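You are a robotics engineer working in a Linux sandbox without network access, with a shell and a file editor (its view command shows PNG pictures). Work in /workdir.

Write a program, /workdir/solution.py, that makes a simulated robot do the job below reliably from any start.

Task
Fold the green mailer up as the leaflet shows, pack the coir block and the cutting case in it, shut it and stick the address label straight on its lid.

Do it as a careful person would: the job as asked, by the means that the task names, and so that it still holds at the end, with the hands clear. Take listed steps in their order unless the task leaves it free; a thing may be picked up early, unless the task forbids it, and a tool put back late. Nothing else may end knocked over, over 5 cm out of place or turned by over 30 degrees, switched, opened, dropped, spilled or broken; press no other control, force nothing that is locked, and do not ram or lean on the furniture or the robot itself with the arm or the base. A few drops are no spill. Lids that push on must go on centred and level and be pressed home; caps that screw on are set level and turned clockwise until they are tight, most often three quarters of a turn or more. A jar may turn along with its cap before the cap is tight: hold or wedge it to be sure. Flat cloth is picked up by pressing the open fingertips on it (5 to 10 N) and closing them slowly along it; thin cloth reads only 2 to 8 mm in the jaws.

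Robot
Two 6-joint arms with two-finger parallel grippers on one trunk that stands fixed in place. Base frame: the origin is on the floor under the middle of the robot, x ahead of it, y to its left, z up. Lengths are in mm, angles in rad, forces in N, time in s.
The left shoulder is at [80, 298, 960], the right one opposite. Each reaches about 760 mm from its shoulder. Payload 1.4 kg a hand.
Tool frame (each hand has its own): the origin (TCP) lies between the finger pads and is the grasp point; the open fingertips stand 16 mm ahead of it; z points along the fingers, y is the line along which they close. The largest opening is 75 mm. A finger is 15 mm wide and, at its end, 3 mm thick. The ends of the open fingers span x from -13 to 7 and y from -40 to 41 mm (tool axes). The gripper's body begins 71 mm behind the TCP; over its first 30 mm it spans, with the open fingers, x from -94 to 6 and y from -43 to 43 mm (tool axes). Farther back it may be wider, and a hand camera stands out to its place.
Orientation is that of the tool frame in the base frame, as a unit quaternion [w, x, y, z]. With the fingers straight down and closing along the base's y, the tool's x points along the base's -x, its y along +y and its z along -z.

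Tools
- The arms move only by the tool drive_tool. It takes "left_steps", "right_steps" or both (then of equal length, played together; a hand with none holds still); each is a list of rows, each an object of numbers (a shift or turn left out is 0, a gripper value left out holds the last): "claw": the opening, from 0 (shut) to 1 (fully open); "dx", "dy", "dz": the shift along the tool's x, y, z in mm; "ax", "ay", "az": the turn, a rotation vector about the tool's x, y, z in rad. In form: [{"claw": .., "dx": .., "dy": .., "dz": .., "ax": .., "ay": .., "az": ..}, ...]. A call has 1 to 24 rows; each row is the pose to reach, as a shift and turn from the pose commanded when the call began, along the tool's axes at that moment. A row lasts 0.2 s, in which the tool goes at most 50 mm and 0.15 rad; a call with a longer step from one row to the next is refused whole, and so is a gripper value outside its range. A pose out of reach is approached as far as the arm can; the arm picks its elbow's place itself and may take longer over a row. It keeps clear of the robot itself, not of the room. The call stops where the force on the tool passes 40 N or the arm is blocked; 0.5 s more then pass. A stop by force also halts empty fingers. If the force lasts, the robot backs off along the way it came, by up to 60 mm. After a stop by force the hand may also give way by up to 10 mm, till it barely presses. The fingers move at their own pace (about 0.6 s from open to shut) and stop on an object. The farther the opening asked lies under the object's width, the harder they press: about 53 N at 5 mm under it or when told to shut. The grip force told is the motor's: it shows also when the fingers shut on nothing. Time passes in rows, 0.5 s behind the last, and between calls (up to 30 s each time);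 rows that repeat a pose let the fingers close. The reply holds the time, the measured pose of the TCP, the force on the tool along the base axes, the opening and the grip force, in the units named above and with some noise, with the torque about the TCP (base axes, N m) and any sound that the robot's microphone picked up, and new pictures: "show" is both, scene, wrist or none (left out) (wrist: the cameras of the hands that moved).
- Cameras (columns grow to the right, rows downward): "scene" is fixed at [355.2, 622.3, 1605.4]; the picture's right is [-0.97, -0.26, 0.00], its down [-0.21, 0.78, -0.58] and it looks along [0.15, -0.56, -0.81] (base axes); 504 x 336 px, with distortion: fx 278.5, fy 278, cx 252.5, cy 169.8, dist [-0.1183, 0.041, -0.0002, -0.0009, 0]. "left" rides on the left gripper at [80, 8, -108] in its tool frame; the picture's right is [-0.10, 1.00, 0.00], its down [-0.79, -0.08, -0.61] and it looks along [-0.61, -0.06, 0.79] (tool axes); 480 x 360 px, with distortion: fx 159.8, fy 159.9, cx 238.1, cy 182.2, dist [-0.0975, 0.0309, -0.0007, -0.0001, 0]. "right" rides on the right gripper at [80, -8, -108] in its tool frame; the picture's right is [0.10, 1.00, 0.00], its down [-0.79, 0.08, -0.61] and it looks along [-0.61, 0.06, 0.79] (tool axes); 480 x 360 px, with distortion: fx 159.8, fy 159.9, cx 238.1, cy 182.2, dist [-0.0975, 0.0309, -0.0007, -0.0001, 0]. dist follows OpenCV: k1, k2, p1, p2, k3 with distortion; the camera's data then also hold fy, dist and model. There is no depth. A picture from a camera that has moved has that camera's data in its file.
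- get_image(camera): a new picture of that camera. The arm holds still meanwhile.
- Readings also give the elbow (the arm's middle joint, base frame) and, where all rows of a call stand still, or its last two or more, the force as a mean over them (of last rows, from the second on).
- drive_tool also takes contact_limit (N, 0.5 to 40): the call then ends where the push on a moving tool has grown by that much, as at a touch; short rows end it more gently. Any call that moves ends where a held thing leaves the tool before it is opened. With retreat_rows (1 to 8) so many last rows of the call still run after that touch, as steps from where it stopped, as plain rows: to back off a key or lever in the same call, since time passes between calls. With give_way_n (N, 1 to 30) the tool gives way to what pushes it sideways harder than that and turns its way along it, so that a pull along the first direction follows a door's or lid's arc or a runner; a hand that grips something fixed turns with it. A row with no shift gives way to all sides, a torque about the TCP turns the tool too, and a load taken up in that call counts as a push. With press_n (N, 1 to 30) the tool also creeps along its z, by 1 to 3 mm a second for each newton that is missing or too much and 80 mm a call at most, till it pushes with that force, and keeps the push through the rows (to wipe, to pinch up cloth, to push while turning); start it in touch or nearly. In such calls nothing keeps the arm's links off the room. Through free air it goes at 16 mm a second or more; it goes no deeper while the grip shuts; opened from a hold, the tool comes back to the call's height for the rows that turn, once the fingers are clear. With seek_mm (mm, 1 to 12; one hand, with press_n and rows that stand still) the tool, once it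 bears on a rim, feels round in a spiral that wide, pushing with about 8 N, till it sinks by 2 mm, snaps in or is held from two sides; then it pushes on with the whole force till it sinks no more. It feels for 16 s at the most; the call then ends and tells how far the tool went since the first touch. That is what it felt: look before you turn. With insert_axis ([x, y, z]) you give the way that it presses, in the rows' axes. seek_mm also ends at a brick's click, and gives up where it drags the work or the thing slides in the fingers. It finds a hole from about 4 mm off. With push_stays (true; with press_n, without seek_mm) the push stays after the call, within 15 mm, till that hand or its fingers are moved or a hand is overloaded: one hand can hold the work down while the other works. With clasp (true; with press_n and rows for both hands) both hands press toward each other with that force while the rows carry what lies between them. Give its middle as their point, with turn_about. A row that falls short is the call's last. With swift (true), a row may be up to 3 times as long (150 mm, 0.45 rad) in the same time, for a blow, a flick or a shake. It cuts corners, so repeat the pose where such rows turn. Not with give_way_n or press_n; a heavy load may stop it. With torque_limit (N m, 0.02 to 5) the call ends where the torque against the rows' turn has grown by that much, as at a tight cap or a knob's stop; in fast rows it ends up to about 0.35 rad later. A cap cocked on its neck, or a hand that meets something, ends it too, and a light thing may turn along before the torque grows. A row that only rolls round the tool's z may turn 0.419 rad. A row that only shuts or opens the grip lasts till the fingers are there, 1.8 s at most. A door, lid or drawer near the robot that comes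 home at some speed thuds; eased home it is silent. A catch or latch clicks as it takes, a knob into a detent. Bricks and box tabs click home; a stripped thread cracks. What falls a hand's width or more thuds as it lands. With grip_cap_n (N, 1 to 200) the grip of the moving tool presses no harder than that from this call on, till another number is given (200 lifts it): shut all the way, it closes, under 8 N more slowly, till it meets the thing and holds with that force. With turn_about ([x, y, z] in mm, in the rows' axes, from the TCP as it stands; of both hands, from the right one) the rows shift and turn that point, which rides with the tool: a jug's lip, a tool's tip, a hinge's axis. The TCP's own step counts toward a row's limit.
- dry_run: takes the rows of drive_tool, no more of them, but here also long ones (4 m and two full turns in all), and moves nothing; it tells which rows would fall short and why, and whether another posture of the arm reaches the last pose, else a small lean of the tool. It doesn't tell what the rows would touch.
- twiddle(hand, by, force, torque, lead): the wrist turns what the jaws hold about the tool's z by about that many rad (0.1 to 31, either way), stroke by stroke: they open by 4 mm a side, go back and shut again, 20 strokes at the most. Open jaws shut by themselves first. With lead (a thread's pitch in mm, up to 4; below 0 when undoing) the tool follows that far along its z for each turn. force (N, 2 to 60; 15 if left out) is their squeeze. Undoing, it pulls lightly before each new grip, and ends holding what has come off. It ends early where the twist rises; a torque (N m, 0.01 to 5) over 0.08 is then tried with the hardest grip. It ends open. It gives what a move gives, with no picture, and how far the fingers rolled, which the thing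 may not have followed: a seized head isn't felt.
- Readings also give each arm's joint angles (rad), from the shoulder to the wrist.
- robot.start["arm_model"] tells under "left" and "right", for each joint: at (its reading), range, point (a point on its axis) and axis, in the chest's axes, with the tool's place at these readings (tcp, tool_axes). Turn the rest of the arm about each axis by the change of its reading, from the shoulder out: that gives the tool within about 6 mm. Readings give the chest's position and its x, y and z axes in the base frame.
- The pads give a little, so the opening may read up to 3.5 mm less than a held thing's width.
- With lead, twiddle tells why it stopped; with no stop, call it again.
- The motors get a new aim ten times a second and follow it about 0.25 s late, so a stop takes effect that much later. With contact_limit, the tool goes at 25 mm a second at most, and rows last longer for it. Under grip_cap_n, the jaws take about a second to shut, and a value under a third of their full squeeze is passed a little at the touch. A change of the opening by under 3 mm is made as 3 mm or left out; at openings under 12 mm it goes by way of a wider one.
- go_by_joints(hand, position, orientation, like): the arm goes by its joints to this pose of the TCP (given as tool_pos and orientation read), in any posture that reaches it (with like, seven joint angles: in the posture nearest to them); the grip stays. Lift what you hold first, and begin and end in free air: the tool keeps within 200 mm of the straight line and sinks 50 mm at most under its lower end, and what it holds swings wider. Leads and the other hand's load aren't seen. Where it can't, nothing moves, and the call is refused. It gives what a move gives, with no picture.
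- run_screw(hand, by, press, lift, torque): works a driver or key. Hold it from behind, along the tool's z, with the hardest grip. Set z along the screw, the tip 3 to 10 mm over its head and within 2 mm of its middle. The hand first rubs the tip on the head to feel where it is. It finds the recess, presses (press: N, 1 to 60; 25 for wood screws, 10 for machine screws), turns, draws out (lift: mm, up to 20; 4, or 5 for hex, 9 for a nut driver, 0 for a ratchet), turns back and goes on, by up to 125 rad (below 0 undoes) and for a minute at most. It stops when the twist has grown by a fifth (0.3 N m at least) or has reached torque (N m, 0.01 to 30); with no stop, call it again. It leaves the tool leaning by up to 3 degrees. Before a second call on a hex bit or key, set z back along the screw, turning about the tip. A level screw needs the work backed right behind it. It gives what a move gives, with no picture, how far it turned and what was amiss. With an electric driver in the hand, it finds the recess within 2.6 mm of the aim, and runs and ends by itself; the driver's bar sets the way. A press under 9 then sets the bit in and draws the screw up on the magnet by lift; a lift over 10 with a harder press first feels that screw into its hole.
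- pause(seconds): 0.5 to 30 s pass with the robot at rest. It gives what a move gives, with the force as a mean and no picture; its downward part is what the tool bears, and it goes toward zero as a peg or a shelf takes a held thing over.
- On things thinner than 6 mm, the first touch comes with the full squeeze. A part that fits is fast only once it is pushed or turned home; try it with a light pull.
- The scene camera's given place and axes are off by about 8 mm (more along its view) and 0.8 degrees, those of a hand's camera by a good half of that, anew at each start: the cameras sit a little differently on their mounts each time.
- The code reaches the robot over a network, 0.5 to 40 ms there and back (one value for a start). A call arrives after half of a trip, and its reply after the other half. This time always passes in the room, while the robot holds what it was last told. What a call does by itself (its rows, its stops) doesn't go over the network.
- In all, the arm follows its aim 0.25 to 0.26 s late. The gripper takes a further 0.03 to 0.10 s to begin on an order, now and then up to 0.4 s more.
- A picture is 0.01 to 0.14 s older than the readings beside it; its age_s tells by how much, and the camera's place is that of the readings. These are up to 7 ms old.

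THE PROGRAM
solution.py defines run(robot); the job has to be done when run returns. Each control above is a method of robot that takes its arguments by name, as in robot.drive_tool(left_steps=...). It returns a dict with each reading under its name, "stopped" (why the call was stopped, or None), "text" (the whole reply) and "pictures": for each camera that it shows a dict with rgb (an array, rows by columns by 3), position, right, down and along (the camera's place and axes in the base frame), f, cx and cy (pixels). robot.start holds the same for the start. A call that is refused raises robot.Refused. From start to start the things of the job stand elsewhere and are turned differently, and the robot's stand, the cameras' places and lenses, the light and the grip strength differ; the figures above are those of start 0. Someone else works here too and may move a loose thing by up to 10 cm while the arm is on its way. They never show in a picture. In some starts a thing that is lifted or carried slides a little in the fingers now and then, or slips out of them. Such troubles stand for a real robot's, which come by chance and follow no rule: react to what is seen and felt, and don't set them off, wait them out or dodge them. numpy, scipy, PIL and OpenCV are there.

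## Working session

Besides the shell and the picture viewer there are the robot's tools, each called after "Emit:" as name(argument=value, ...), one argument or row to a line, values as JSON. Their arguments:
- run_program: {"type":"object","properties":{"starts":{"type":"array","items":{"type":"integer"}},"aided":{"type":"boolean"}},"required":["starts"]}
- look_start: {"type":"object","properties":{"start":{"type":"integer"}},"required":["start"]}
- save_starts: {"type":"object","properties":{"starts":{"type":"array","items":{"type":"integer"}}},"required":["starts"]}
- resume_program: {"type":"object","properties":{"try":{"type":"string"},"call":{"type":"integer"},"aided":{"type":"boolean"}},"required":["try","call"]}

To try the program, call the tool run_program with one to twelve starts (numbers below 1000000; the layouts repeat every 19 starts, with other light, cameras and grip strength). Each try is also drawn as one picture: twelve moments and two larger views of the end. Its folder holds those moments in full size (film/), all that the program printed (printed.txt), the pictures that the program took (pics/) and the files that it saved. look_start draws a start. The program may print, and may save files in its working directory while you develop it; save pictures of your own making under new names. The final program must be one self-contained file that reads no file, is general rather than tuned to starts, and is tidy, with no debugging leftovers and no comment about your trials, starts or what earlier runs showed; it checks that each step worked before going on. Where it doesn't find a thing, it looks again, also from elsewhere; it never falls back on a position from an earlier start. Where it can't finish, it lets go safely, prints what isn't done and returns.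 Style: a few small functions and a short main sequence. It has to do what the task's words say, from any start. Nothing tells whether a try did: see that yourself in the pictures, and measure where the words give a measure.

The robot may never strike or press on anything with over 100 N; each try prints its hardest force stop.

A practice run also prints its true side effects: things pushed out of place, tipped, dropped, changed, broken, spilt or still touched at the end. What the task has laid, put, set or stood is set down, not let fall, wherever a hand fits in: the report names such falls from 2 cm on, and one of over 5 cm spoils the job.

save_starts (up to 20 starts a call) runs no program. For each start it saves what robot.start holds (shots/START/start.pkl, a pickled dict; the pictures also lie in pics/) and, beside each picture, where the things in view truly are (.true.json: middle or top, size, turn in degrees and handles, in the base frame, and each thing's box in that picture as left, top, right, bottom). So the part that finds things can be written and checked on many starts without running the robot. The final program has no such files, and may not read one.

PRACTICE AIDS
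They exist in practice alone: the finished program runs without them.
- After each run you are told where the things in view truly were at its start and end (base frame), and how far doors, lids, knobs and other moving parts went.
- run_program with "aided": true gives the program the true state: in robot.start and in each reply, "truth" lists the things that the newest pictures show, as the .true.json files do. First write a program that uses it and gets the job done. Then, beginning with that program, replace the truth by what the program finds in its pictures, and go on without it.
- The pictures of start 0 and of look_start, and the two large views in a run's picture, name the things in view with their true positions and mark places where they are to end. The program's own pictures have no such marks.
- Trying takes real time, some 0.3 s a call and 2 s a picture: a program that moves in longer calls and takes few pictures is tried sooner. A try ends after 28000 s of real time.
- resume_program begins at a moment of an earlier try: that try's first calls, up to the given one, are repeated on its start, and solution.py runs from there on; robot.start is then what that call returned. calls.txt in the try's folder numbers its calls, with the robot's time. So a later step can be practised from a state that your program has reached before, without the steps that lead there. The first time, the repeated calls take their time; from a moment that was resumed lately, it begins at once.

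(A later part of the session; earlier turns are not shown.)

```bash
cd /workdir && cat src/8_*.py
```

```text
# ---------------------------------------------------------------- ears and side walls

def on_ear(arm, end, wall, angle, r=38, up=0, off=5, force=0):
    """The shut fingertips behind an ear of the front wall (end -1) or the back wall (end 1)."""
    s, (along, inward) = arm.side, swing(end * X, wall)
    ear, normal = s * Y * cos(angle) + inward * sin(angle), inward * cos(angle) - s * Y * sin(angle)
    leans = ((-35, -22, -21), (32, 32, 22), (55, 68, 80)) if end > 0 else ((-35, -12, 0), (25, 30, 28), (60, 70, 75))
    lean_u, lean_v, roll = (np.interp(angle, (0, 90, 150), values) for values in leans)
    return Way(vec(51.5 * end, 92.4 * s, 1.5 + up) + 14 * along + r * ear - off * normal,
               aim(lean_u, lean_v * s, roll * s), 0, force * normal)


def fold_ear(rig, arm, wall):
    """Sweep an ear far into the box, so that it springs back to square."""
    end, name = 1 if wall == 'back' else -1, f'{arm.name} {wall} ear'
    rig.travel(arm, on_ear(arm, end, rig.angles[wall], -12, 100, 90, 14))
    rig.look(arm)
    way = partial(on_ear, arm, end, rig.angles[wall])
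    rig.go(arm, way(-12, 60, 15, 14), way(-12, off=14))
    rig.go(arm, *[way(angle, force=2 if angle < 30 else 1.2) for angle in (0, 25, 50, 70, 90, 110, 130, 152 + 2 * end)], step=10)
    rig.pause(4)
    rig.go(arm, way(125, force=1), way(100), way(80), way(80, up=70, off=40), step=12)
    rig.bend({name: 88})


def before_front(arm, angle, up=0, **more):
    along, inward = swing(-X, angle)
    return Way(vec(-51.5, 55 * arm.side, 1.5 + up) + 40 * along - 5 * inward, aim(-30, 20 * arm.side, -90 * arm.side), **more)


def seat_front(rig, arm):
    """Push the front wall upright."""
    rig.travel(arm, before_front(arm, 50, 70, gap=0))
    rig.go(arm, before_front(arm, 55), before_front(arm, 91, push=1.5 * X), step=8)
    rig.go(arm, before_front(arm, 60), before_front(arm, 60, 70), step=10)


def side_tool(arm, angle):
    return turn(X, -arm.side * np.interp(angle, (0, 90, 150), (48, 25, 0)))


def beside(arm, v, z):
    return Way(vec(-5, v * arm.side, z), side_tool(arm, 0) @ aim(-30), gap=0)


def under_side(arm, angle):
    """The shut fingertips under the end of a side panel, which stands at an angle."""
    along, inward = swing(arm.side * Y, angle)
    p = vec(-5, 95.7 * arm.side, 1.5) + 106 * along - (4 + 17 * np.tan(np.radians(max(47 - angle, 0)))) * inward
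    return Way(p, side_tool(arm, angle) @ aim(-30), push=1.6 * inward)


def fork(arm, angle):
    """One finger leads the inner wall over to an angle, while the other keeps outside the outer wall."""
    s, (along, inward) = arm.side, swing(arm.side * Y, angle)
    finger = vec(np.interp(angle, (130, 190), (-5, 26)), 94 * s, 62) + 37 * along - 3 * inward
    gap = np.interp(angle, (195, 230, 255), (118, 106, 100)) - finger[1] * s if angle > 180 else 60
    R = side_tool(arm, angle) @ aim(-np.interp(angle, (130, 190), (30, 44)))
    return Way(finger + s * R[:, 1] * gap / 2, R, gap,
               np.interp(angle, (90, 150), (2, 3.5)) * (inward if angle < 180 else -Z * cos(angle - 180)))


def astride(arm, z, u=26, lean=44, **more):
    """The jaws astride a side wall."""
    return Way(vec(u, 92 * arm.side, z), aim(-lean), **more)


def tilted_up(holder, hold):
    """The holding hand's waypoint that lifts the far side panel off the table."""
    pivot, R = 100 * holder.side * Y, turn(X, -8 * holder.side)
    return Way(pivot + R @ (hold.p - pivot) + (26 if holder.holds == 'flap' else 8) * Z, R @ hold.R)


def set_back(rig, angle):
    """Lead the held flap so that it stands at an angle to the floor as the right hand sees it."""
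    left = rig.left
    left.frame = flat(*rig.right.frame.p[:2], left.frame.yaw)
    left.frame.p += left.frame.R[:, 1] * (left.here().p[1] - on_flap(angle).p[1])
    rig.go(left, on_flap(angle, push=-7 * Z), step=6)
    rig.bend({'back': angle - 3})


def raise_side(rig, arm):
    """Get a fingertip under the flat side panel, stand it up and lead its end in over the ears."""
    holder, side = rig.other(arm), arm.name + ' '
    hold = holder.here()
    rig.go(holder, Way(push=-Z), tilted_up(holder, hold))
    rig.go(arm, beside(arm, 245, 12), beside(arm, 200, 10), step=12)
    rig.go(holder, hold, Way(push=-8 * Z), step=10)
    rig.bend({side + 'outer': 7, side + 'top': 4, side + 'inner': 4}, 4)
    rig.look(arm)
    if holder.holds == 'flap':
        set_back(rig, 91)
    rig.go(arm, *[under_side(arm, angle) for angle in (12, 25, 40, 55, 70, 85)], step=12)
    rig.go(arm, *[fork(arm, angle) for angle in (92, 110, 130, 150)], step=8)
    rig.go(arm, *[fork(arm, angle) for angle in (165, 180, 195)], step=8)


def raise_curled_side(rig, arm):
    """Stand up a side panel that has been rolled before: the outer finger pushes, the inner one passes over it."""
    R = turn(X, -35 * arm.side) @ aim(-40)
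    ways = [Way(vec(15, v * arm.side, z) - 33 * arm.side * R[:, 1], R, 66) for v, z in ((185, 90), (175, 35), (135, 35), (103, 45))]
    rig.travel(arm, ways[0])
    rig.go(arm, *ways[1:], fork(arm, 195), step=8)


def roll_side(rig, arm):
    """Raise a side panel and roll it over the ears."""
    side = arm.name + ' '
    rig.travel(arm, beside(arm, 250, 60))
    rig.look(arm)
    (raise_side if rig.angles[side + 'outer'] < 20 else raise_curled_side)(rig, arm)
    rig.bend({side + 'outer': 86, side + 'top': 75, side + 'inner': 35}, 15)
    rig.look(arm)
    rig.go(arm, *[fork(arm, angle) for angle in (210, 225, 240)], step=8)
    rig.bend({side + part: 90 for part in ('outer', 'top', 'inner')}, 1)


def lock_side(rig, arm):
    """Pinch the side wall, lifting its tab over the floor, and press its top down till the tab clicks in."""
    rig.heard = ''
    for rise in (8, 12, 6, 15):
        rig.go(arm, Way(vec(26, 90 * arm.side, 22), aim(-44), gap=28), step=8, grip_cap_n=200)
        rig.go(arm, *[astride(arm, 22 + rise * share, gap=gap, push=2 * Z) for share, gap in ((.4, 20), (.8, 14), (1, 10), (1, 0))])
        if arm.width > 11:
            continue
        rig.go(arm, Way(), Way(), grip_cap_n=4)
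        rig.go(arm, astride(arm, 11), step=4)
        arm.lever = vec(6, 0, -77)
        for force in (5, 10, 15):
            rig.go(arm, Way(push=-force * Z))
        with suppress(Trouble):
            rig.go(arm, Way(push=-3 * Z, gap=24), Way(), grip_cap_n=200)
        arm.lever = NIL
        rig.go(arm, astride(arm, 25, 20, gap=24))
        if 'click' in rig.heard:
            return
    raise Trouble(f'the {arm.name} side wall did not click')


def on_wall(arm, **more):
    return astride(arm, 30, -5, 36, **more)


def side_work(arm):
    return ([on_ear(arm, end, 85, angle) for end in (-1, 1) for angle in (0, 90, 150)]
            + [beside(arm, 250, 12), under_side(arm, 45), under_side(arm, 88), fork(arm, 150), fork(arm, 195), astride(arm, 11)])


def take_wall(rig, arm):
    if arm.holds != 'wall':
        rig.travel(arm, behind(on_wall(arm), 70, gap=36))
        rig.look(arm)
        rig.go(arm, behind(on_wall(arm), 55), on_wall(arm), step=15)
        pinch(rig, arm, 'wall', 8.6)


def fold_ears(rig, arm):
    for wall in ('back', 'front'):
        fold_ear(rig, arm, wall)
    if arm is rig.right:
        seat_front(rig, arm)
    rig.travel(arm, beside(arm, 250, 60))
    rig.look(arm)
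    if min(rig.angles[f'{arm.name} {wall} ear'] for wall in ('back', 'front')) < 76 - 4 * rig.tries:
        raise Trouble(f'the {arm.name} ears did not stay in')


def fold_side(rig, arm):
    """Roll and lock a side wall, and keep hold of it."""
    roll_side(rig, arm)
    lock_side(rig, arm)
    rig.go(arm, on_wall(arm))
    pinch(rig, arm, 'wall', 8.6)


def fold_right_ears(rig):
    """Fold in the right ears, while the left hand holds the flap."""
    left, right = rig.arms
    take_flap(rig)
    work = {right: side_work(right) + [before_front(right, 55)], left: [on_flap(83), on_flap(89, -24), tilted_up(left, on_flap(90))]}
    rig.carry(left, best_spot(rig, flat(425, 140, 24), work))
    rig.go(left, Way(push=-7 * Z))
    rig.bend({'back': 78}, 10)
    rig.travel(right, beside(right, 250, 100))
    rig.look(right)
    set_back(rig, 85)
    fold_ears(rig, right)


def fold_right_side(rig):
    if rig.angles['right outer'] < 78:
        take_flap(rig)
        set_back(rig, 91)
        fold_side(rig, rig.right)


def lean_lid_back(rig):
    """Bend the lid back a little, so that its wing is out of the left side panel's way."""
    left = rig.left
    take_wall(rig, rig.right)
    take_flap(rig)
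    rig.go(left, on_flap(90), *[on_flap(89, lid, push=X) for lid in (-8, -16, -24)], step=10)
    rig.pause(3)
    rig.go(left, on_flap(89, -8), step=10)
    rig.bend({'lid': -8})
    let_go(rig, left, distance=80)
    rig.travel(left, Way((0, 260, 200), aim(-20, 30, 60)))


def fold_left_ears(rig):
    """Fold in the left ears, while the right hand holds the right side wall."""
    left, right = rig.arms
    take_wall(rig, right)
    work = {left: side_work(left), right: [on_wall(right), tilted_up(right, on_wall(right))]}
    rig.carry(right, best_spot(rig, flat(430, 110, -6), work))
    rig.go(right, Way(push=-8 * Z))
    fold_ears(rig, left)


def fold_left_side(rig):
    left, right = rig.arms
    if rig.angles['left outer'] < 78:
        take_wall(rig, right)
        rig.go(right, Way(push=-8 * Z))
        fold_side(rig, left)
        let_go(rig, right, 36, 100)
    rig.bend({name: 90 for name in PANELS if name.split()[-1] in ('ear', 'front', 'back', 'outer', 'top', 'inner')}, 1.2)
    rest(rig, right)
```

```bash
cd /workdir && cat src/8p_*.py src/8q_*.py src/9_*.py
```

```text
# ---------------------------------------------------------------- packing and shutting

def turn_for_packing(rig):
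    """Turn the box so that its front faces the things and its lid is out of the wrist's way."""
    left = rig.left
    take_wall(rig, left)
    inside = [Way(vec(u, 0, z), aim(0, 0, 90)) for u, z in ((0, 7), (0, 80), (-110, 20))]
    rig.carry(left, best_spot(rig, flat(440, 170, -105), {left: inside + [on_wall(left), behind(on_wall(left), 70)]}))
    let_go(rig, left, 36, 60)


def look_inside(rig, name, place):
    """The pose of a thing in the box, or None if it is not seen there."""
    left = rig.left
    rig.travel(left, Way((-105, 0, 130), aim(0, 0, 90), gap=2 * SIZES[name][1] + 13))
    pose, score = search_thing(rig.look(left), 'packed ' + name, levelled(left.frame) @ place, 40)
    return pose if score > 0.38 and name not in rig.things else None


def fetch(rig, name, place):
    """Take a thing from the table and lay it into the box."""
    left, upright = rig.left, GRIPS[:2]
    before = levelled(left.frame) @ Pose(-110 * X, place.R)
    if plan_grip(rig, rig.things.get(name) or find_thing(rig, name), before, upright)[0] < 3:
        others = [rig.things[other].p for other in CONTENTS if other != name and other in rig.things]
        park(rig, name, max(parking_spots(rig), key=lambda spot: min([norm(spot.p - p) for p in others] + [99])))
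    pose, grip, before = hover(rig, name, before, upright)
    pick(rig, name, pose, grip)
    bring(rig, grip, pose, before)
    rig.go(left, Way((-105, 0, 76)), Way((*place.p[:2], 76)))
    rig.settle(left)
    set_down(rig, name, grip, Pose(left.frame(place.p + 3 * Y), before.R))


def shift(rig, name, pose, goal):
    """Set a thing right that lies in the box."""
    _, grip, goal = plan_grip(rig, goal, goal, GRIPS[:2])
    pose = Pose(pose.p, turn(Z, wrap(pose.yaw - goal.yaw, 180)) @ goal.R)
    rig.go(rig.left, Way(75 * Z, grip.R), frame=pose)
    pick(rig, name, pose, grip)
    rig.go(rig.left, Way(grip.p + 10 * Z), frame=pose, step=5)
    set_down(rig, name, grip, goal)


def pack(rig, name, height, leeway):
    """Lay a thing into the middle of the box, clear of where the lid's wings come down."""
    place = Pose(vec(-1, -8, height), turn(Z, 90))
    if look_inside(rig, name, place) is None:
        fetch(rig, name, place)
    for _ in range(3):
        pose = look_inside(rig, name, place)
        goal = levelled(rig.left.frame) @ place
        if pose is None or (abs(goal.inverse(pose.p)[:2]) < (leeway, 14)).all() and abs(wrap(pose.yaw - goal.yaw, 180)) < 15:
            return
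        shift(rig, name, pose, goal)


def pack_block(rig):
    pack(rig, 'coir block', 3, 14)


def pack_case(rig):
    pack(rig, 'cutting case', 20, 7)


def wing_tool(arm):
    lean = 70 if arm.side > 0 else 52
    return tool(vec(0, -arm.side * sin(lean), -cos(lean)), -Z)


def on_wing(arm, angle, force=0, behind_lid=7, r=33):
    """One finger leads a wing round to an angle, while the other keeps behind the upright lid."""
    along, inward = arm.side * Y * cos(angle) - X * sin(angle), -X * cos(angle) - arm.side * Y * sin(angle)
    finger = vec(51.5, 85 * arm.side, 108) + r * along - np.interp(angle, (0, 90), (4, 2)) * inward
    gap = max(53 + behind_lid - finger[0], 14)
    return Way(finger + X * gap / 2, wing_tool(arm), gap, force * inward)


def lid_frame(rig, arm):
    """The mailer's frame, shifted and tipped along with the lid from where that stands upright."""
    seen = card_points(arm.frame, rig.angles, vec(158, 0, 1.5)[None])[0]
    R = arm.frame.R @ turn(Y, -rig.angles['lid'] * (rig.angles['lid'] > 15))
    return Pose(seen - R @ vec(51.5, 0, 108), R)


def beside_lid(arm, **more):
    """The jaws round the lid's side, where its wing comes to lie."""
    return Way(vec(51.5, 60 * arm.side, 108), wing_tool(arm), **more)


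def take_lid(rig, arm):
    way = beside_lid(arm, gap=40)
    rig.travel(arm, behind(way, 88), lid_frame(rig, arm))
    rig.look(arm)
    rig.go(arm, behind(way, 80), way, frame=lid_frame(rig, arm))
    pinch(rig, arm, 'lid')
    rig.go(arm, Way(way.p))
    rig.bend({'lid': 0})


def fold_wing(rig, arm, gap):
    """Fold a wing against the lid and squeeze both together to a gap."""
    way, holder = partial(on_wing, arm), rig.other(arm)
    if holder.holds:
        rig.go(holder, Way(push=-6 * Z))
    rig.travel(arm, behind(way(-18), 55), lid_frame(rig, arm))
    rig.look(arm)
    lid = lid_frame(rig, arm)
    if rig.angles[arm.name + ' wing'] < 60:
        rig.go(arm, behind(way(-18), 45), way(-18), frame=lid)
        rig.go(arm, way(0, 6), way(20, 6, r=36), way(40, 5, r=38), frame=lid, step=8)
        rig.go(arm, *[way(angle, 4.5) for angle in (70, 90, 110)], way(130), frame=lid, step=8)
    else:
        rig.go(arm, behind(way(90), 45), way(90, 1), way(110, 1), way(130), frame=lid, step=8)
    rig.go(arm, way(145, 0, 5), way(158, 0, 3), Way((52 - max(gap, 5) / 2, 52 * arm.side, 108), gap=gap), Way(),
           frame=lid, step=8, grip_cap_n=25)
    rig.pause(6)


def take_left_wing(rig):
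    """The left hand holds the lid together with its wing, which is folded against it."""
    if rig.left.holds != 'lid':
        fold_wing(rig, rig.left, 0)
        pinch(rig, rig.left, 'lid', 7)
        rig.bend({'left wing': 172}, 1)


def fold_wings(rig):
    left, right = rig.arms
    if rig.angles['right wing'] < 25:
        take_wall(rig, left)
        work = {arm: [behind(on_wing(arm, -18), 55), on_wing(arm, 90), on_wing(arm, 172)] for arm in rig.arms}
        work[left].append(on_wall(left))
        rig.carry(left, best_spot(rig, flat(455, 10, 2), work))
        take_lid(rig, right)
        let_go(rig, left, 36, 80)
    take_left_wing(rig)
    if right.holds:
        let_go(rig, right, 30, 85)
    fold_wing(rig, right, 18)
    let_go(rig, right, 20)
    rig.bend({'right wing': 94})
    rig.look(right, {'right wing': 50})
    rest(rig, right)
    if rig.angles['right wing'] < 80 - 15 * rig.tries:
        raise Trouble('the right wing did not stay in')


def holding_lid(arm, angle, **more):
    hinge, R = vec(51.5, 0, 60.8), turn(Y, -angle)
    return Way(hinge + R @ vec(-2, 52 * arm.side, 47.2), R @ wing_tool(arm), **more)


def on_lid(lid, flap, r, lean, off=4, force=0):
    """The right fingertips on the flap (r > 0 from its hinge) or on the lid (r < 0)."""
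    along, inward = swing(X, 90 + lid + flap * (r > 0))
    p = vec(51.5, 0, 60.8) + 99.4 * swing(X, 90 + lid)[0] + r * along - off * inward
    return Way(p, aim(-lean, -20, 75), 0, force * inward)


def bend_flap(rig, *stages):
    """The right hand presses the flap round, while the left holds the lid against that."""
    pushing = [on_lid(*stage, force=6 if stage[1] < 70 else 7.5 + rig.tries) for stage in stages]
    holding = [holding_lid(rig.left, stage[0]) for stage in stages]
    for push, hold in zip(pushing, holding):
        against = -push.push * vec(1, 1, 0)
        hold.push, hold.twist = against - 4 * Z, np.cross(push.p - hold.p, against) * Z * 1.5
    rig.move({rig.left: holding, rig.right: pushing}, step=8)


def tuck_flap(rig):
    """Bend the flap and lead it in behind the front wall."""
    left, right = rig.arms
    work = {left: [holding_lid(left, 0), holding_lid(left, 67), behind(holding_lid(left, 60), 100)],
            right: [on_lid(45, 0, 44, 10, 50), on_lid(40, 116, 34, 36), on_lid(67, 116, 28, 40), on_lid(90, 0, -30, 10)]}
    take_left_wing(rig)
    rig.go(left, *[holding_lid(left, angle) for angle in np.linspace(rig.angles['lid'], 0, 4)[1:]], step=10)
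    rig.bend({'lid': 0})
    rig.carry(left, best_spot(rig, flat(485, 5, 2), work))
    rig.go(left, *[holding_lid(left, angle, push=-5 * Z) for angle in (0, 15, 30, 45)], step=10)
    rig.bend({'lid': 45}, 8)
    rig.travel(right, on_lid(45, 0, 44, 10, 50))
    rig.look(right)
    rig.go(right, on_lid(45, 0, 44, 10, 6), step=12)
    bend_flap(rig, (45, 10, 44, 10), (45, 30, 44, 12), (45, 55, 43, 15))
    bend_flap(rig, (42, 80, 42, 25), (40, 102, 41, 32), (40, 122, 40, 36))
    bend_flap(rig, (50, 122, 39, 38), (57, 122, 37, 40))
    bend_flap(rig, (62, 120, 33, 40), (67, 116, 29, 40))
    rig.move({left: [holding_lid(left, 67, push=-4 * Z)], right: [on_lid(67, 100, 25, 40, 14)]})
    rig.go(right, Way((-65, 0, 125), aim(-25, -20, 75)), Way((-20, 0, 125)), on_lid(64, 0, -30, 10, 18), step=12)
    rig.bend({'lid': 66, 'flap': 103})
    rig.look(right, {'lid': 62, 'flap': 55})
    if rig.angles['flap'] < 85:
        raise Trouble('the flap did not go in')


def shut_lid(rig):
    """Tuck the flap, let the left wing spring out over the contents, then press the lid home."""
    left, right = rig.arms
    tuck_flap(rig)
    angle = 64 + np.clip(67 - rig.angles['lid'], -2, 3)
    rig.go(right, on_lid(64, 0, -30, 10, force=1.5), step=6)
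    rig.go(left, holding_lid(left, angle), step=4)
    left.holds = None
    out = holding_lid(left, angle, gap=14)
    rig.go(left, out, behind(out, 45, gap=24), behind(holding_lid(left, 60), 100), step=10)
    rig.go(right, *[on_lid(angle, 0, -30, 10, force=4) for angle in (75, 83, 90)], on_lid(90, 0, -30, 10, force=8), step=8)
    rig.pause(5)
    lift_off(rig, right, 80)
    rest(rig, left)
    rig.bend({'left wing': 100}, 1)
    rig.bend({'lid': 88, 'flap': 90})
    rig.look(right, {'lid': 75, 'flap': 100}, {'lid': 52, 'flap': 50})
    if rig.angles['lid'] < 76 or rig.angles['flap'] < 72:
        raise Trouble('the lid did not stay shut')
    rig.bend({'lid': 91, 'flap': 88}, 1)


# ---------------------------------------------------------------- the label

LID_TOP = 61


@dataclass
class LabelHold:
    """How the right hand takes the label: at its left (1) or right (-1) free corner, and how it is turned."""
    corner: int
    heading: float
    roll: float
    pitch: float
    flip: float                                              # the label's turn on the lid

    @property
    def place(self):
        return Pose(LID_TOP * Z, turn(Z, self.flip))

    def way(self, pitch, z=0, **more):
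        return Way(vec(-25, 42 * self.corner, z), turn(Z, self.heading) @ aim(pitch - 90, 0, self.roll), **more)

    def laying(self, z=5, **more):
        return self.way(13 + abs(self.heading) / 8, z, **more)

    def hanging(self, z):
        """The label's pose while it hangs from the fingers, which are at a height."""
        way = self.laying(0)
        R = turn(unit(np.cross(way.p, Z)), 10) @ turn(np.cross(Z, way.R[:, 2]) / norm(way.R[:2, 2]), 13 + abs(self.heading) / 8)
        return Pose(way.p + z * Z - R @ way.p, R)

    def peeling(self, outer=0):
        """The grip, and waypoints that lift the label off from there, its short edge first."""
        grip = self.way(self.pitch, gap=15 + self.pitch / 3)
        grip.p += outer * vec(-0.4, self.corner, 0)
        lifts = ((1, 0, 5, 8), (2, 1, 10, 18), (4, 2, 16, 28), (6, 4, 24, 26), (10, 6, 36, 15), (12, 12, 52, 0), (8, 16, 70, 0))
        return grip, [Way(grip.p + vec(u, -self.corner * v, z + self.pitch / 6),
                          grip.R @ turn(Z, roll * self.corner * cos(self.heading))) for u, v, z, roll in lifts]


def plan_label(rig, label):
    """The hold with which the right arm best reaches both the feeder and the lid."""
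    right, box = rig.right, cKDTree(card_points(rig.right.frame, rig.angles))

    def merit(hold):
        grip, lifts = hold.peeling()
        spare = [ease(rig, right, way, label) for way in (grip, behind(grip, 35), lifts[2], lifts[-1])]
        spare += [ease(rig, right, way, right.frame @ hold.place) for way in (hold.laying(), behind(hold.laying(30), 45))]
        spare += [clearance(right.spheres(right.joints(label(way.p), label.R @ way.R), 20), box).min() / 2 + 4
                  for way in (grip, lifts[2])]
        return 2 * min(*spare, 6) - abs(hold.heading + 5 * hold.corner) / 30 - hold.pitch / 6 - hold.flip / 180

    options = product((-1, 1), range(-15, 91, 15), (-90, 90), (15, 22, 30, 38, 45), (0, 180))
    return max((LabelHold(corner, -corner * skew, *rest) for corner, skew, *rest in options), key=merit)


def peel(rig, label, grip, lifts):
    """Pinch the label and lift it; if it clings to the feeder, let it go again."""
    right = rig.right
    rig.go(right, behind(grip, 30), grip, frame=label, step=10)
    rig.go(right, Way(gap=0), Way(), grip_cap_n=200)
    rig.go(right, *lifts[:5], Way(), Way(), frame=label, step=4)
    if right.pose(right.at).p[2] < right.pose(right.wanted).p[2] - 15:
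        rig.go(right, lifts[1], replace(grip, gap=0), grip, Way(), behind(grip, 35), frame=label, step=6)
        return False
    rig.go(right, *lifts[5:], frame=label, step=6)
    return True


def take_label(rig):
    """Peel the label off its feeder by a corner."""
    right, label = rig.right, find_thing(rig, 'label')
    over = ROOM.inverse(label.p) + 30 * unit((label.p - shoulder(right.side)) * vec(1, 1, 0)) + 90 * Z
    rig.travel(right, Way(over, outstretched(right, label.p), gap=20), ROOM)
    label, score = search_thing(rig.view(right), 'label', label, 40, 30)
    if score < 0.45:
        raise Trouble('the label could not be made out')
    rig.feeder = feeder_points(label)
    rig.label_hold = plan_label(rig, label)
    tries = [rig.label_hold.peeling(outer) for outer in (0, 4, 7)]
    rig.travel(right, behind(tries[0][0], 35), label)
    rig.settle(right)
    for grip, lifts in tries:
        if peel(rig, label, grip, lifts):
            right.holds, right.grasped = 'label', 0
            return
    raise Trouble('the label did not come off the feeder')


def label_offset(view, expected):
    """How the label lies in its own plane, relative to where it is expected."""
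    view.pose = ROOM @ expected.inverse @ view.pose
    pose, score = search_thing(view, 'label on green', ROOM, 24, 35)
    if score < 0.45:
        raise Trouble('the label was not seen over the lid')
    return ROOM.inverse @ pose


OVER_LID = Way(vec(75, -8, 140), aim(-25, 25, 60), gap=0)


def lay_label(rig, hold):
    """Set the label straight over the lid and lower it; return the frame in which the hand then is."""
    left, right = rig.arms
    frame = levelled(right.frame) @ hold.place
    rig.travel(right, hold.laying(80), frame)
    rig.travel(left, OVER_LID)
    for _ in range(2):
        rig.go(right, hold.laying(72), hold.laying(64), frame=frame, step=6)
        offset = label_offset(rig.look(left), frame @ hold.hanging(64))
        frame = levelled(left.frame) @ hold.place @ offset.inverse
    with suppress(Trouble):                                  # from here on the label sticks
        rig.go(right, hold.laying(64), hold.laying(8), frame=frame, step=6)
        offset = label_offset(rig.look(left), frame @ Pose(2 * Z, np.eye(3)))
        better = levelled(left.frame) @ hold.place @ offset.inverse
        if norm((better.p - frame.p)[:2]) > 8 or abs(wrap(better.yaw - frame.yaw)) > 2.5:
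            frame = better
            rig.go(right, hold.laying(8), frame=frame, step=6)
            rig.look(left)
    return frame


def dab(point, force=6):
    return [Way(vec(*point, 20)), *touch_down(vec(*point, 1))[1:], Way(push=-force * Z), Way(push=-force * Z)]


def stick_label(rig):
    """Lay the label on the lid, pin it with the left fingertips, let go and dab it down all over."""
    left, right = rig.arms
    if right.holds != 'label':
        take_label(rig)
    hold = rig.label_hold
    frame = lay_label(rig, hold)
    lid, pin = levelled(left.frame) @ hold.place, (22, -10 * hold.corner)
    with suppress(Trouble):
        rig.go(right, hold.laying(), frame=frame, step=4)
        rig.go(left, Way(hold.place((*pin, 45)), aim(-2, 26, 60)))
        rig.go(left, *dab(pin), Way(push=-3 * Z), frame=lid)
    right.holds = None
    with suppress(Trouble):
        rig.go(right, hold.laying(7, gap=8), Way(), frame=frame)
    rig.go(right, behind(hold.laying(7, gap=8), 25), behind(hold.laying(30), 45), frame=frame, step=5)
    lift_off(rig, left, 30)
    rig.travel(left, Way((40, 110, 150)))
    rest(rig, right)
    for point in ((0, 0), (25, -38), (25, 38), (0, 38), (0, -38), (-25, 0), (-25, -38), (-25, 38)):
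        with suppress(Trouble):
            rig.go(left, *dab(point), Way(), Way(vec(*point, 20)), frame=lid)
    rig.travel(left, OVER_LID)
    offset = label_offset(rig.look(left), levelled(left.frame) @ hold.place)
    rest(rig, left)
    if abs(offset.yaw) > 5:
        raise Trouble('the label is not straight')


# ---------------------------------------------------------------- the job

STEPS = {                                                    # each with the hinges that it may leave half bent
    calibrate: (),
    find_feeder: (),
    clear_table: (),
    crease_walls: ('floor', 'back', 'front'),
    fold_front: ('front', 'floor'),
    fold_back: ('back', 'floor', 'lid'),
    fold_right_ears: ('back', 'lid', 'right back ear', 'right front ear'),
    fold_right_side: ('right outer', 'right top', 'right inner', 'back', 'lid'),
    lean_lid_back: ('lid',),
    fold_left_ears: ('lid', 'left back ear', 'left front ear'),
    fold_left_side: ('left outer', 'left top', 'left inner'),
    turn_for_packing: (),
    pack_block: (),
    pack_case: (),
    fold_wings: ('lid', 'left wing', 'right wing'),
    shut_lid: ('lid', 'flap', 'left wing'),
    stick_label: ()}


def withdraw(rig):
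    """Set down or let go what the hands hold, all but the label, and take them away."""
    for arm in rig.arms:
        arm.lever = NIL
        if arm.holds in CONTENTS and arm.width > 30:
            with suppress(Trouble):
                rig.go(arm, Way(arm.here(ROOM).p * vec(1, 1, 0) + 4 * Z), frame=ROOM, step=5, contact_limit=10)
        if arm.holds != 'label':
            arm.holds = None
            with suppress(Trouble):
                rig.go(arm, Way(gap=min(arm.width + 16, 75)), Way(), grip_cap_n=200)
    for arm in rig.arms:
        with suppress(Trouble):
            rig.go(arm, behind(arm.here(), 70), step=12)
    for arm in rig.arms:
        with suppress(Trouble):
            rest(rig, arm)


def review(rig, hinges):
    """See afresh where the mailer is and how some of its hinges stand."""
    for arm in rig.arms[::-1] if 'right' in hinges[0] else rig.arms:
        with suppress(Trouble):
            rig.travel(arm, Way((-110, 150 * arm.side, 190), aim(-10, 15 * arm.side, -30 * arm.side), gap=0))
            rig.bend({name: rig.angles[name] for name in hinges}, 15)
            for name in hinges:
                rig.look(arm, *({name: angle} for angle in ((0, 16) if name == 'floor' else (0, 30, 60, 95))))
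            return rest(rig, arm)
    raise Trouble('the mailer was not seen')


def attempt(rig, step):
    """Do a step, beginning it anew where it goes wrong; return whether it is done."""
    for rig.tries in range(5):
        try:
            if rig.tries and STEPS[step]:
                review(rig, STEPS[step])
            step(rig)
            return True
        except Trouble as trouble:
            print(f'{step.__name__}: {trouble}')
            withdraw(rig)
    return False


def run(robot):
    rig, steps = Rig(robot), list(STEPS)
    while steps and attempt(rig, steps[0]):
        del steps[0]
    if steps:
        print('Not done:', ', '.join(step.__name__.replace('_', ' ') for step in steps))
```

```bash
cd /workdir && cat devlib.py ll b build sheet.py; ls runs | tail -20
```

```text
# ======== development harness (not part of the final program)
import pickle, sys, time, traceback
np.set_printoptions(precision=1, suppress=True, linewidth=220)
PEND = ['']; LOG = None; NCALL = [0]; TRUTH = {}; DATA = dict(moves=[], shots=[]); T0 = time.time()
def say(*a): print(*a, file=LOG, flush=True)
def where():
    f = sys._getframe(2); names = []
    while f:
        if f.f_code.co_name not in ('play', 'move', 'go', 'travel_to_joints', '<listcomp>', '_play', 'call', '_call', 'view', 'attempt', '<lambda>'): names.append(f'{f.f_code.co_name}')
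        if len(names) == 2: break
        f = f.f_back
    return '<'.join(names)
SHORT = lambda k: k.replace('green mailer ', '').replace('right ', 'R').replace('left ', 'L').replace(' wall', '').replace('wall ', '').replace('front ear', 'fear').replace('back ear', 'bear').replace('tuck ', '').replace('lid wing', 'wing')
def truth_pose(T):
    loc = {'Louter': (0, 95.7, 1, 0), 'Router': (0, -95.7, -1, 0), 'front': (-51.5, 0, 1, -90), 'back': (51.5, 0, -1, -90)}
    ks = [k for k in loc if k in T]
    if not ks: return None
    yaw = np.degrees(np.angle(sum(np.exp(1j * np.radians(bearing(np.array(T[k]['axis']) * loc[k][2]) + loc[k][3])) for k in ks)))
    c = [np.array(T[k]['pivot']) - turn(Z, yaw) @ vec(*loc[k][:2], 0) for k in ks] + ([np.array(T['green mailer']['centre'])] if 'green mailer' in T else [])
    return flat(*np.mean(c, 0)[:2], yaw)
def truth_text():
    p = truth_pose(TRUTH)
    return ' '.join(f'{k}:{t["now"]:.0f}' for k, t in TRUTH.items() if abs(t.get('now', 0)) > 2.5 and not (abs(t['now'] - 89) < 4 and k[1:] in ('outer', 'inner', 'top', 'fear', 'bear'))) + (f' @{p.p[:2].round().astype(int)} {p.yaw:.1f}' if p else '') + (f' tilt {TRUTH["green mailer"]["tilt"]}' if TRUTH.get('green mailer', {}).get('tilt') else '')
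_call0, _play0 = Rig.call, Rig.play
def _call(rig, control, **kw):
    if control == 'drive_tool' and any(k in where() for k in CFG.get('show', ())) and not where().startswith('travel'): kw['show'] = 'wrist'
    NCALL[0] += 1; r = _call0(rig, control, **kw)
    if r.get('pictures'): TRUTH.clear(); TRUTH.update({SHORT(t['name']): t for t in r.get('truth', [])})
    extra = [l[:170] for l in r['text'].split('\n') if not l.startswith(('left_', 'right_', 'chest', 'time_s', 'pictures', 'truth')) and 'joints allow' not in l and l.strip() not in ('', 'taken')]
    if extra: say(NCALL[0], '!!', *extra, *([f"{k} {r[k]}" for k in ('left_tool_pos', 'left_contact_force', 'left_joint angles', 'right_tool_pos', 'right_contact_force', 'right_joint angles')] if r.get('stopped') else []))
    PEND[0] = ('| ' + truth_text()) if 'show' in kw and TRUTH else ''
    for cam, pic in (r.get('pictures') or {}).items(): cv2.imwrite(f'c{NCALL[0]:03d}_{cam}.jpg', pic['rgb'][..., ::-1], [1, 97])
    if control == 'get_image' and kw['camera'] != 'scene':
        a = rig.left if kw['camera'] == 'left' else rig.right; DATA['shots'].append((NCALL[0], a.name, a.q, a.drift, truth_pose(TRUTH), dict(TRUTH), a.pose(a.at) @ a.mount, a.frame, dict(rig.angles), where(), {k: v for k, v in r['pictures'][a.name].items() if k in ('f', 'fy', 'cx', 'cy', 'dist')}))
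    return r
def _play(rig, plans, **kw):
    _play0(rig, plans, **kw)
    for a in plans:
        DATA['moves'].append((NCALL[0], a.name, a.wanted, a.sent, a.q, a.drift, norm(a.push), where()))
        g, m = a.frame.inverse @ a.pose(a.wanted), a.frame.inverse @ a.pose(a.q)
        if not CFG.get('quiet') or not any(k in where() for k in CFG['quiet']):
            say(NCALL[0], where().split('<')[0], a.name[0], g.p.round().astype(int), 'd', (m.p - g.p).round().astype(int), *(['w', a.width] if abs(a.width - a.gap) > 1.2 else []), PEND[0] if a is list(plans)[-1] else '')
Rig.call, Rig.play = _call, _play
def run(robot):
    global LOG
    if CFG.get('resume'): robot.start['pictures'] = {k: dict(position=NIL, right=X, down=Y, along=Z) for k in ('left', 'right')}
    LOG = open('log.txt', 'w'); rig = Rig(robot); names = [s.__name__ for s in STEPS]; first = 0
    if CFG.get('resume'):
        f = CFG['resume']; state, NCALL[0] = pickle.load(open(f'/workdir/runs/{f}.pkl', 'rb')); first = names.index(CFG.get('first') or f.split('/')[1].split('-')[0])
        for a, d in zip(rig.arms, state.pop('arms')): a.__dict__.update(unpack(d))
        a0, d0 = rig.angles, rig.doubts; rig.__dict__.update(unpack(state)); rig.angles, rig.doubts = {**a0, **rig.angles}, {**d0, **rig.doubts}
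    try:
        for step in list(STEPS)[first:]:
            state = pack_({k: v for k, v in rig.__dict__.items() if k not in ('robot', 'arms', 'left', 'right', 'heard')}); state['arms'] = [pack_(a.__dict__) for a in rig.arms]
            pickle.dump((state, NCALL[0]), open(step.__name__ + '.pkl', 'wb')); say('=====', step.__name__, 'call', NCALL[0], f'{time.time() - T0:.0f}s')
            if step.__name__ == CFG.get('stop'): break
            if not attempt(rig, step): say('GAVE UP'); print('GAVE UP', step.__name__); break
    except Exception as e:
        say('FAILED', repr(e)[:300], *[f'{f.name}:{f.lineno}' for f in traceback.extract_tb(e.__traceback__)[1:]]); print('FAILED', step.__name__, repr(e)[:200])
    say('end', NCALL[0], f'{time.time() - T0:.0f}s')
    pickle.dump(pack_(DATA), open('data.pkl', 'wb'))
def pack_(x):
    if isinstance(x, LabelHold): return ('Hold', x.__dict__)
    if isinstance(x, Pose): return ('Pose', x.p, x.R)
    if isinstance(x, dict): return {k: pack_(v) for k, v in x.items()}
    if type(x) in (list, tuple): return type(x)(pack_(v) for v in x)
    return x
def unpack(x):
    if type(x) is tuple and len(x) == 2 and isinstance(x[0], str) and x[0] == 'Hold': return LabelHold(**x[1])
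    if type(x) is tuple and len(x) == 3 and isinstance(x[0], str) and x[0] == 'Pose': return Pose(x[1], x[2])
    if isinstance(x, dict): return {k: unpack(v) for k, v in x.items()}
    if type(x) in (list, tuple): return type(x)(unpack(v) for v in x)
    return x
_solve0 = solve_calibration
def solve_calibration(rig, shots):
    DATA['cal'] = ([[(q, v.pose) for q, v in t] for t in shots], [a.mount for a in rig.arms]); r = _solve0(rig, shots)
    say('cal', [len(s) for s in shots], round(r, 2), rig.left.frame.p, round(rig.left.frame.yaw, 1), truth_text(), *[(a.offset * 1000).round().astype(int) for a in rig.arms], *[a.shift for a in rig.arms]); return r

_look0 = Rig.look
def _look(rig, arm, *a, **k):
    FITS.clear(); view = _look0(rig, arm, *a, **k); SEEN[0] = max(FITS, key=Sighting.worth); len(a) and say('   options', *[f'{x.match:.2f}/{x.count}' for x in FITS[:len(a) + 1]]); f = arm.frame; t = truth_pose(TRUTH)
    say(NCALL[0], 'LOOK', where().split('<')[0], arm.name[0], f'{SEEN[0].match:.2f}/{SEEN[0].count}', (f.p - vec(0, 0, TABLE)).round().astype(int), f'{f.yaw:.1f}', 'tilt', turn_of(levelled(f).R.T @ f.R)[:2], *([] if t is None else ['err', (f.p - t.p)[:2], round(wrap(f.yaw - t.yaw), 1)]),
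        *[f'{SHORT(k)}:{v:.0f}/{TRUTH.get(SHORT(k), {}).get("now", np.nan):.0f}'.replace('nan', '?') for k, v in rig.angles.items() if abs(v) > 3 or abs(TRUTH.get(SHORT(k), {}).get('now', 0)) > 3])
    return view
Rig.look = _look
_offset0 = label_offset
def label_offset(view, expected):
    r = _offset0(view, expected); t = TRUTH.get('address label'); seen = expected @ r
    if t: say('   label seen', seen.p.round(), round(seen.yaw, 1), 'true', t['centre'], t['yaw'], t.get('tilt'), 'box', truth_text())
    return r
SEEN = [None]; FITS = []; _fit0, _search0, _thing0, _spot0 = fit_mailer, search_mailer, search_thing, best_spot
def fit_mailer(*a, **k): SEEN[0] = _fit0(*a, **k); FITS.append(SEEN[0]); return SEEN[0]
def search_mailer(*a, **k):
    old = SEEN[0]; r = _search0(*a, **k); SEEN[0] = r
    if 'look' in where(): say('   searched', round(old.match, 2), old.count, '->', round(r.match, 2), r.count)
    return r
def search_thing(view, name, *a, **k):
    p, s = _thing0(view, name, *a, **k); t = TRUTH.get(name.replace('label', 'address label').replace('packed ', ''))
    say(NCALL[0], 'THING', name, p.p[:2].round(), round(p.yaw), round(s, 2), *(['err', p.p[:2] - t['centre'][:2], round(wrap(p.yaw - t['yaw'], 90), 1)] if t else [])); return p, s
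def best_spot(rig, near, *a, **k):
    r = _spot0(rig, near, *a, **k); say('   spot', where(), r.p[:2].round(), round(r.yaw), 'edge', round(rig.edge)); return r
_plan0 = plan_label
def plan_label(*a): r = _plan0(*a); say('  ', r); return r
_withdraw0 = withdraw
def withdraw(rig):
    e = sys.exc_info()[1]; say('TROUBLE', str(e)[:120], *[f'{f.name}:{f.lineno}' for f in traceback.extract_tb(e.__traceback__)[1:] if f.name[0] != '_']); _withdraw0(rig)
exec(CFG.get('hack', ''))
#!/bin/bash
d=$(ls -d /workdir/runs/* | sort -V | tail -1); [ -n "$1" ] && d=$(ls -d /workdir/runs/$1* | tail -1); cat $d/log.txt | sed -E 's/  */ /g; s/\[ /[/g' | grep -v '^ *[~^]*$\|^ File' | sed -E "s/ [LR](fear|bear):(88|89|90)\/(88|89|90|91|\?)//g; s/ [LR](outer|top|inner):90\/(8[6-9]|9[0-4]|\?)//g; s/ (front|back):(89|90|91)( |$)/ /g; s/ (front|back):(89|90|91)( |$)/ /g" | cut -c1-230
#!/bin/bash
# ./b [extra cfg] : dev build with the usual quiet list
/workdir/build "dict(quiet=('travel','survey','rest','stroke','park','settle','pick','bring','set_down'), $1)"
#!/bin/bash
# ./build 'dict(...)' -> dev solution.py ; ./build final
cd /workdir; cat $(LC_ALL=C ls src/[0-9]*.py) > fold.py; python3 -m py_compile fold.py || exit 1
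if [ "$1" = final ]; then cp fold.py solution.py; else (cat fold.py; echo; echo "CFG = ${1:-dict()}"; cat devlib.py) > solution.py; fi
#!/usr/bin/env python3
"""sheet.py RUN cam [cols] [scale] [from] [to] [crop x0 y0 x1 y1] -> tmp/c.png"""
import sys,glob,cv2,numpy as np,os
run=sorted(glob.glob(f'/workdir/runs/{sys.argv[1]}*'))[-1] if sys.argv[1]!='last' else max(glob.glob('/workdir/runs/*'),key=lambda p:int(os.path.basename(p).split('_')[0]))
cam=sys.argv[2]; a=sys.argv[3:]
cols=int(a[0]) if a else 4; sc=float(a[1]) if len(a)>1 else 0.7
lo=int(a[2]) if len(a)>2 else 0; hi=int(a[3]) if len(a)>3 else 9999
fs=[f for f in sorted(glob.glob(run+'/c*.jpg')+glob.glob(run+'/*/c*.jpg')) or sorted(glob.glob(run+'/pics/*.png')) if any(c in os.path.basename(f) for c in cam.split(',')) and lo<=int(os.path.basename(f).split('_')[0].lstrip('c'))<=hi]
ims=[]
for f in fs:
    im=cv2.imread(f)
    if len(a)>4: x0,y0,x1,y1=map(int,a[4:8]); im=im[y0:y1,x0:x1]
    else: im=cv2.copyMakeBorder(im,0,360-im.shape[0],0,504-im.shape[1],0)
    im=cv2.resize(im,None,fx=sc,fy=sc,interpolation=cv2.INTER_AREA if sc<1 else cv2.INTER_CUBIC)
    cv2.putText(im,os.path.basename(f)[:-4],(3,14),0,0.5,(0,255,255),1); ims.append(im)
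while len(ims)%cols: ims.append(ims[0]*0)
if not ims: ims=[np.zeros((8,8,3),np.uint8)]*cols
cv2.imwrite('/workdir/tmp/c.png',np.vstack([np.hstack(ims[i:i+cols]) for i in range(0,len(ims),cols)]))
print(run,len(fs))
088_start3
089_start3
089_start4
089_start5
089_start6
089_start7
089_start8
090_start5
091_start0
091_start1
091_start10
091_start11
091_start12
091_start13
091_start14
091_start15
091_start16
091_start17
091_start18
091_start9
```

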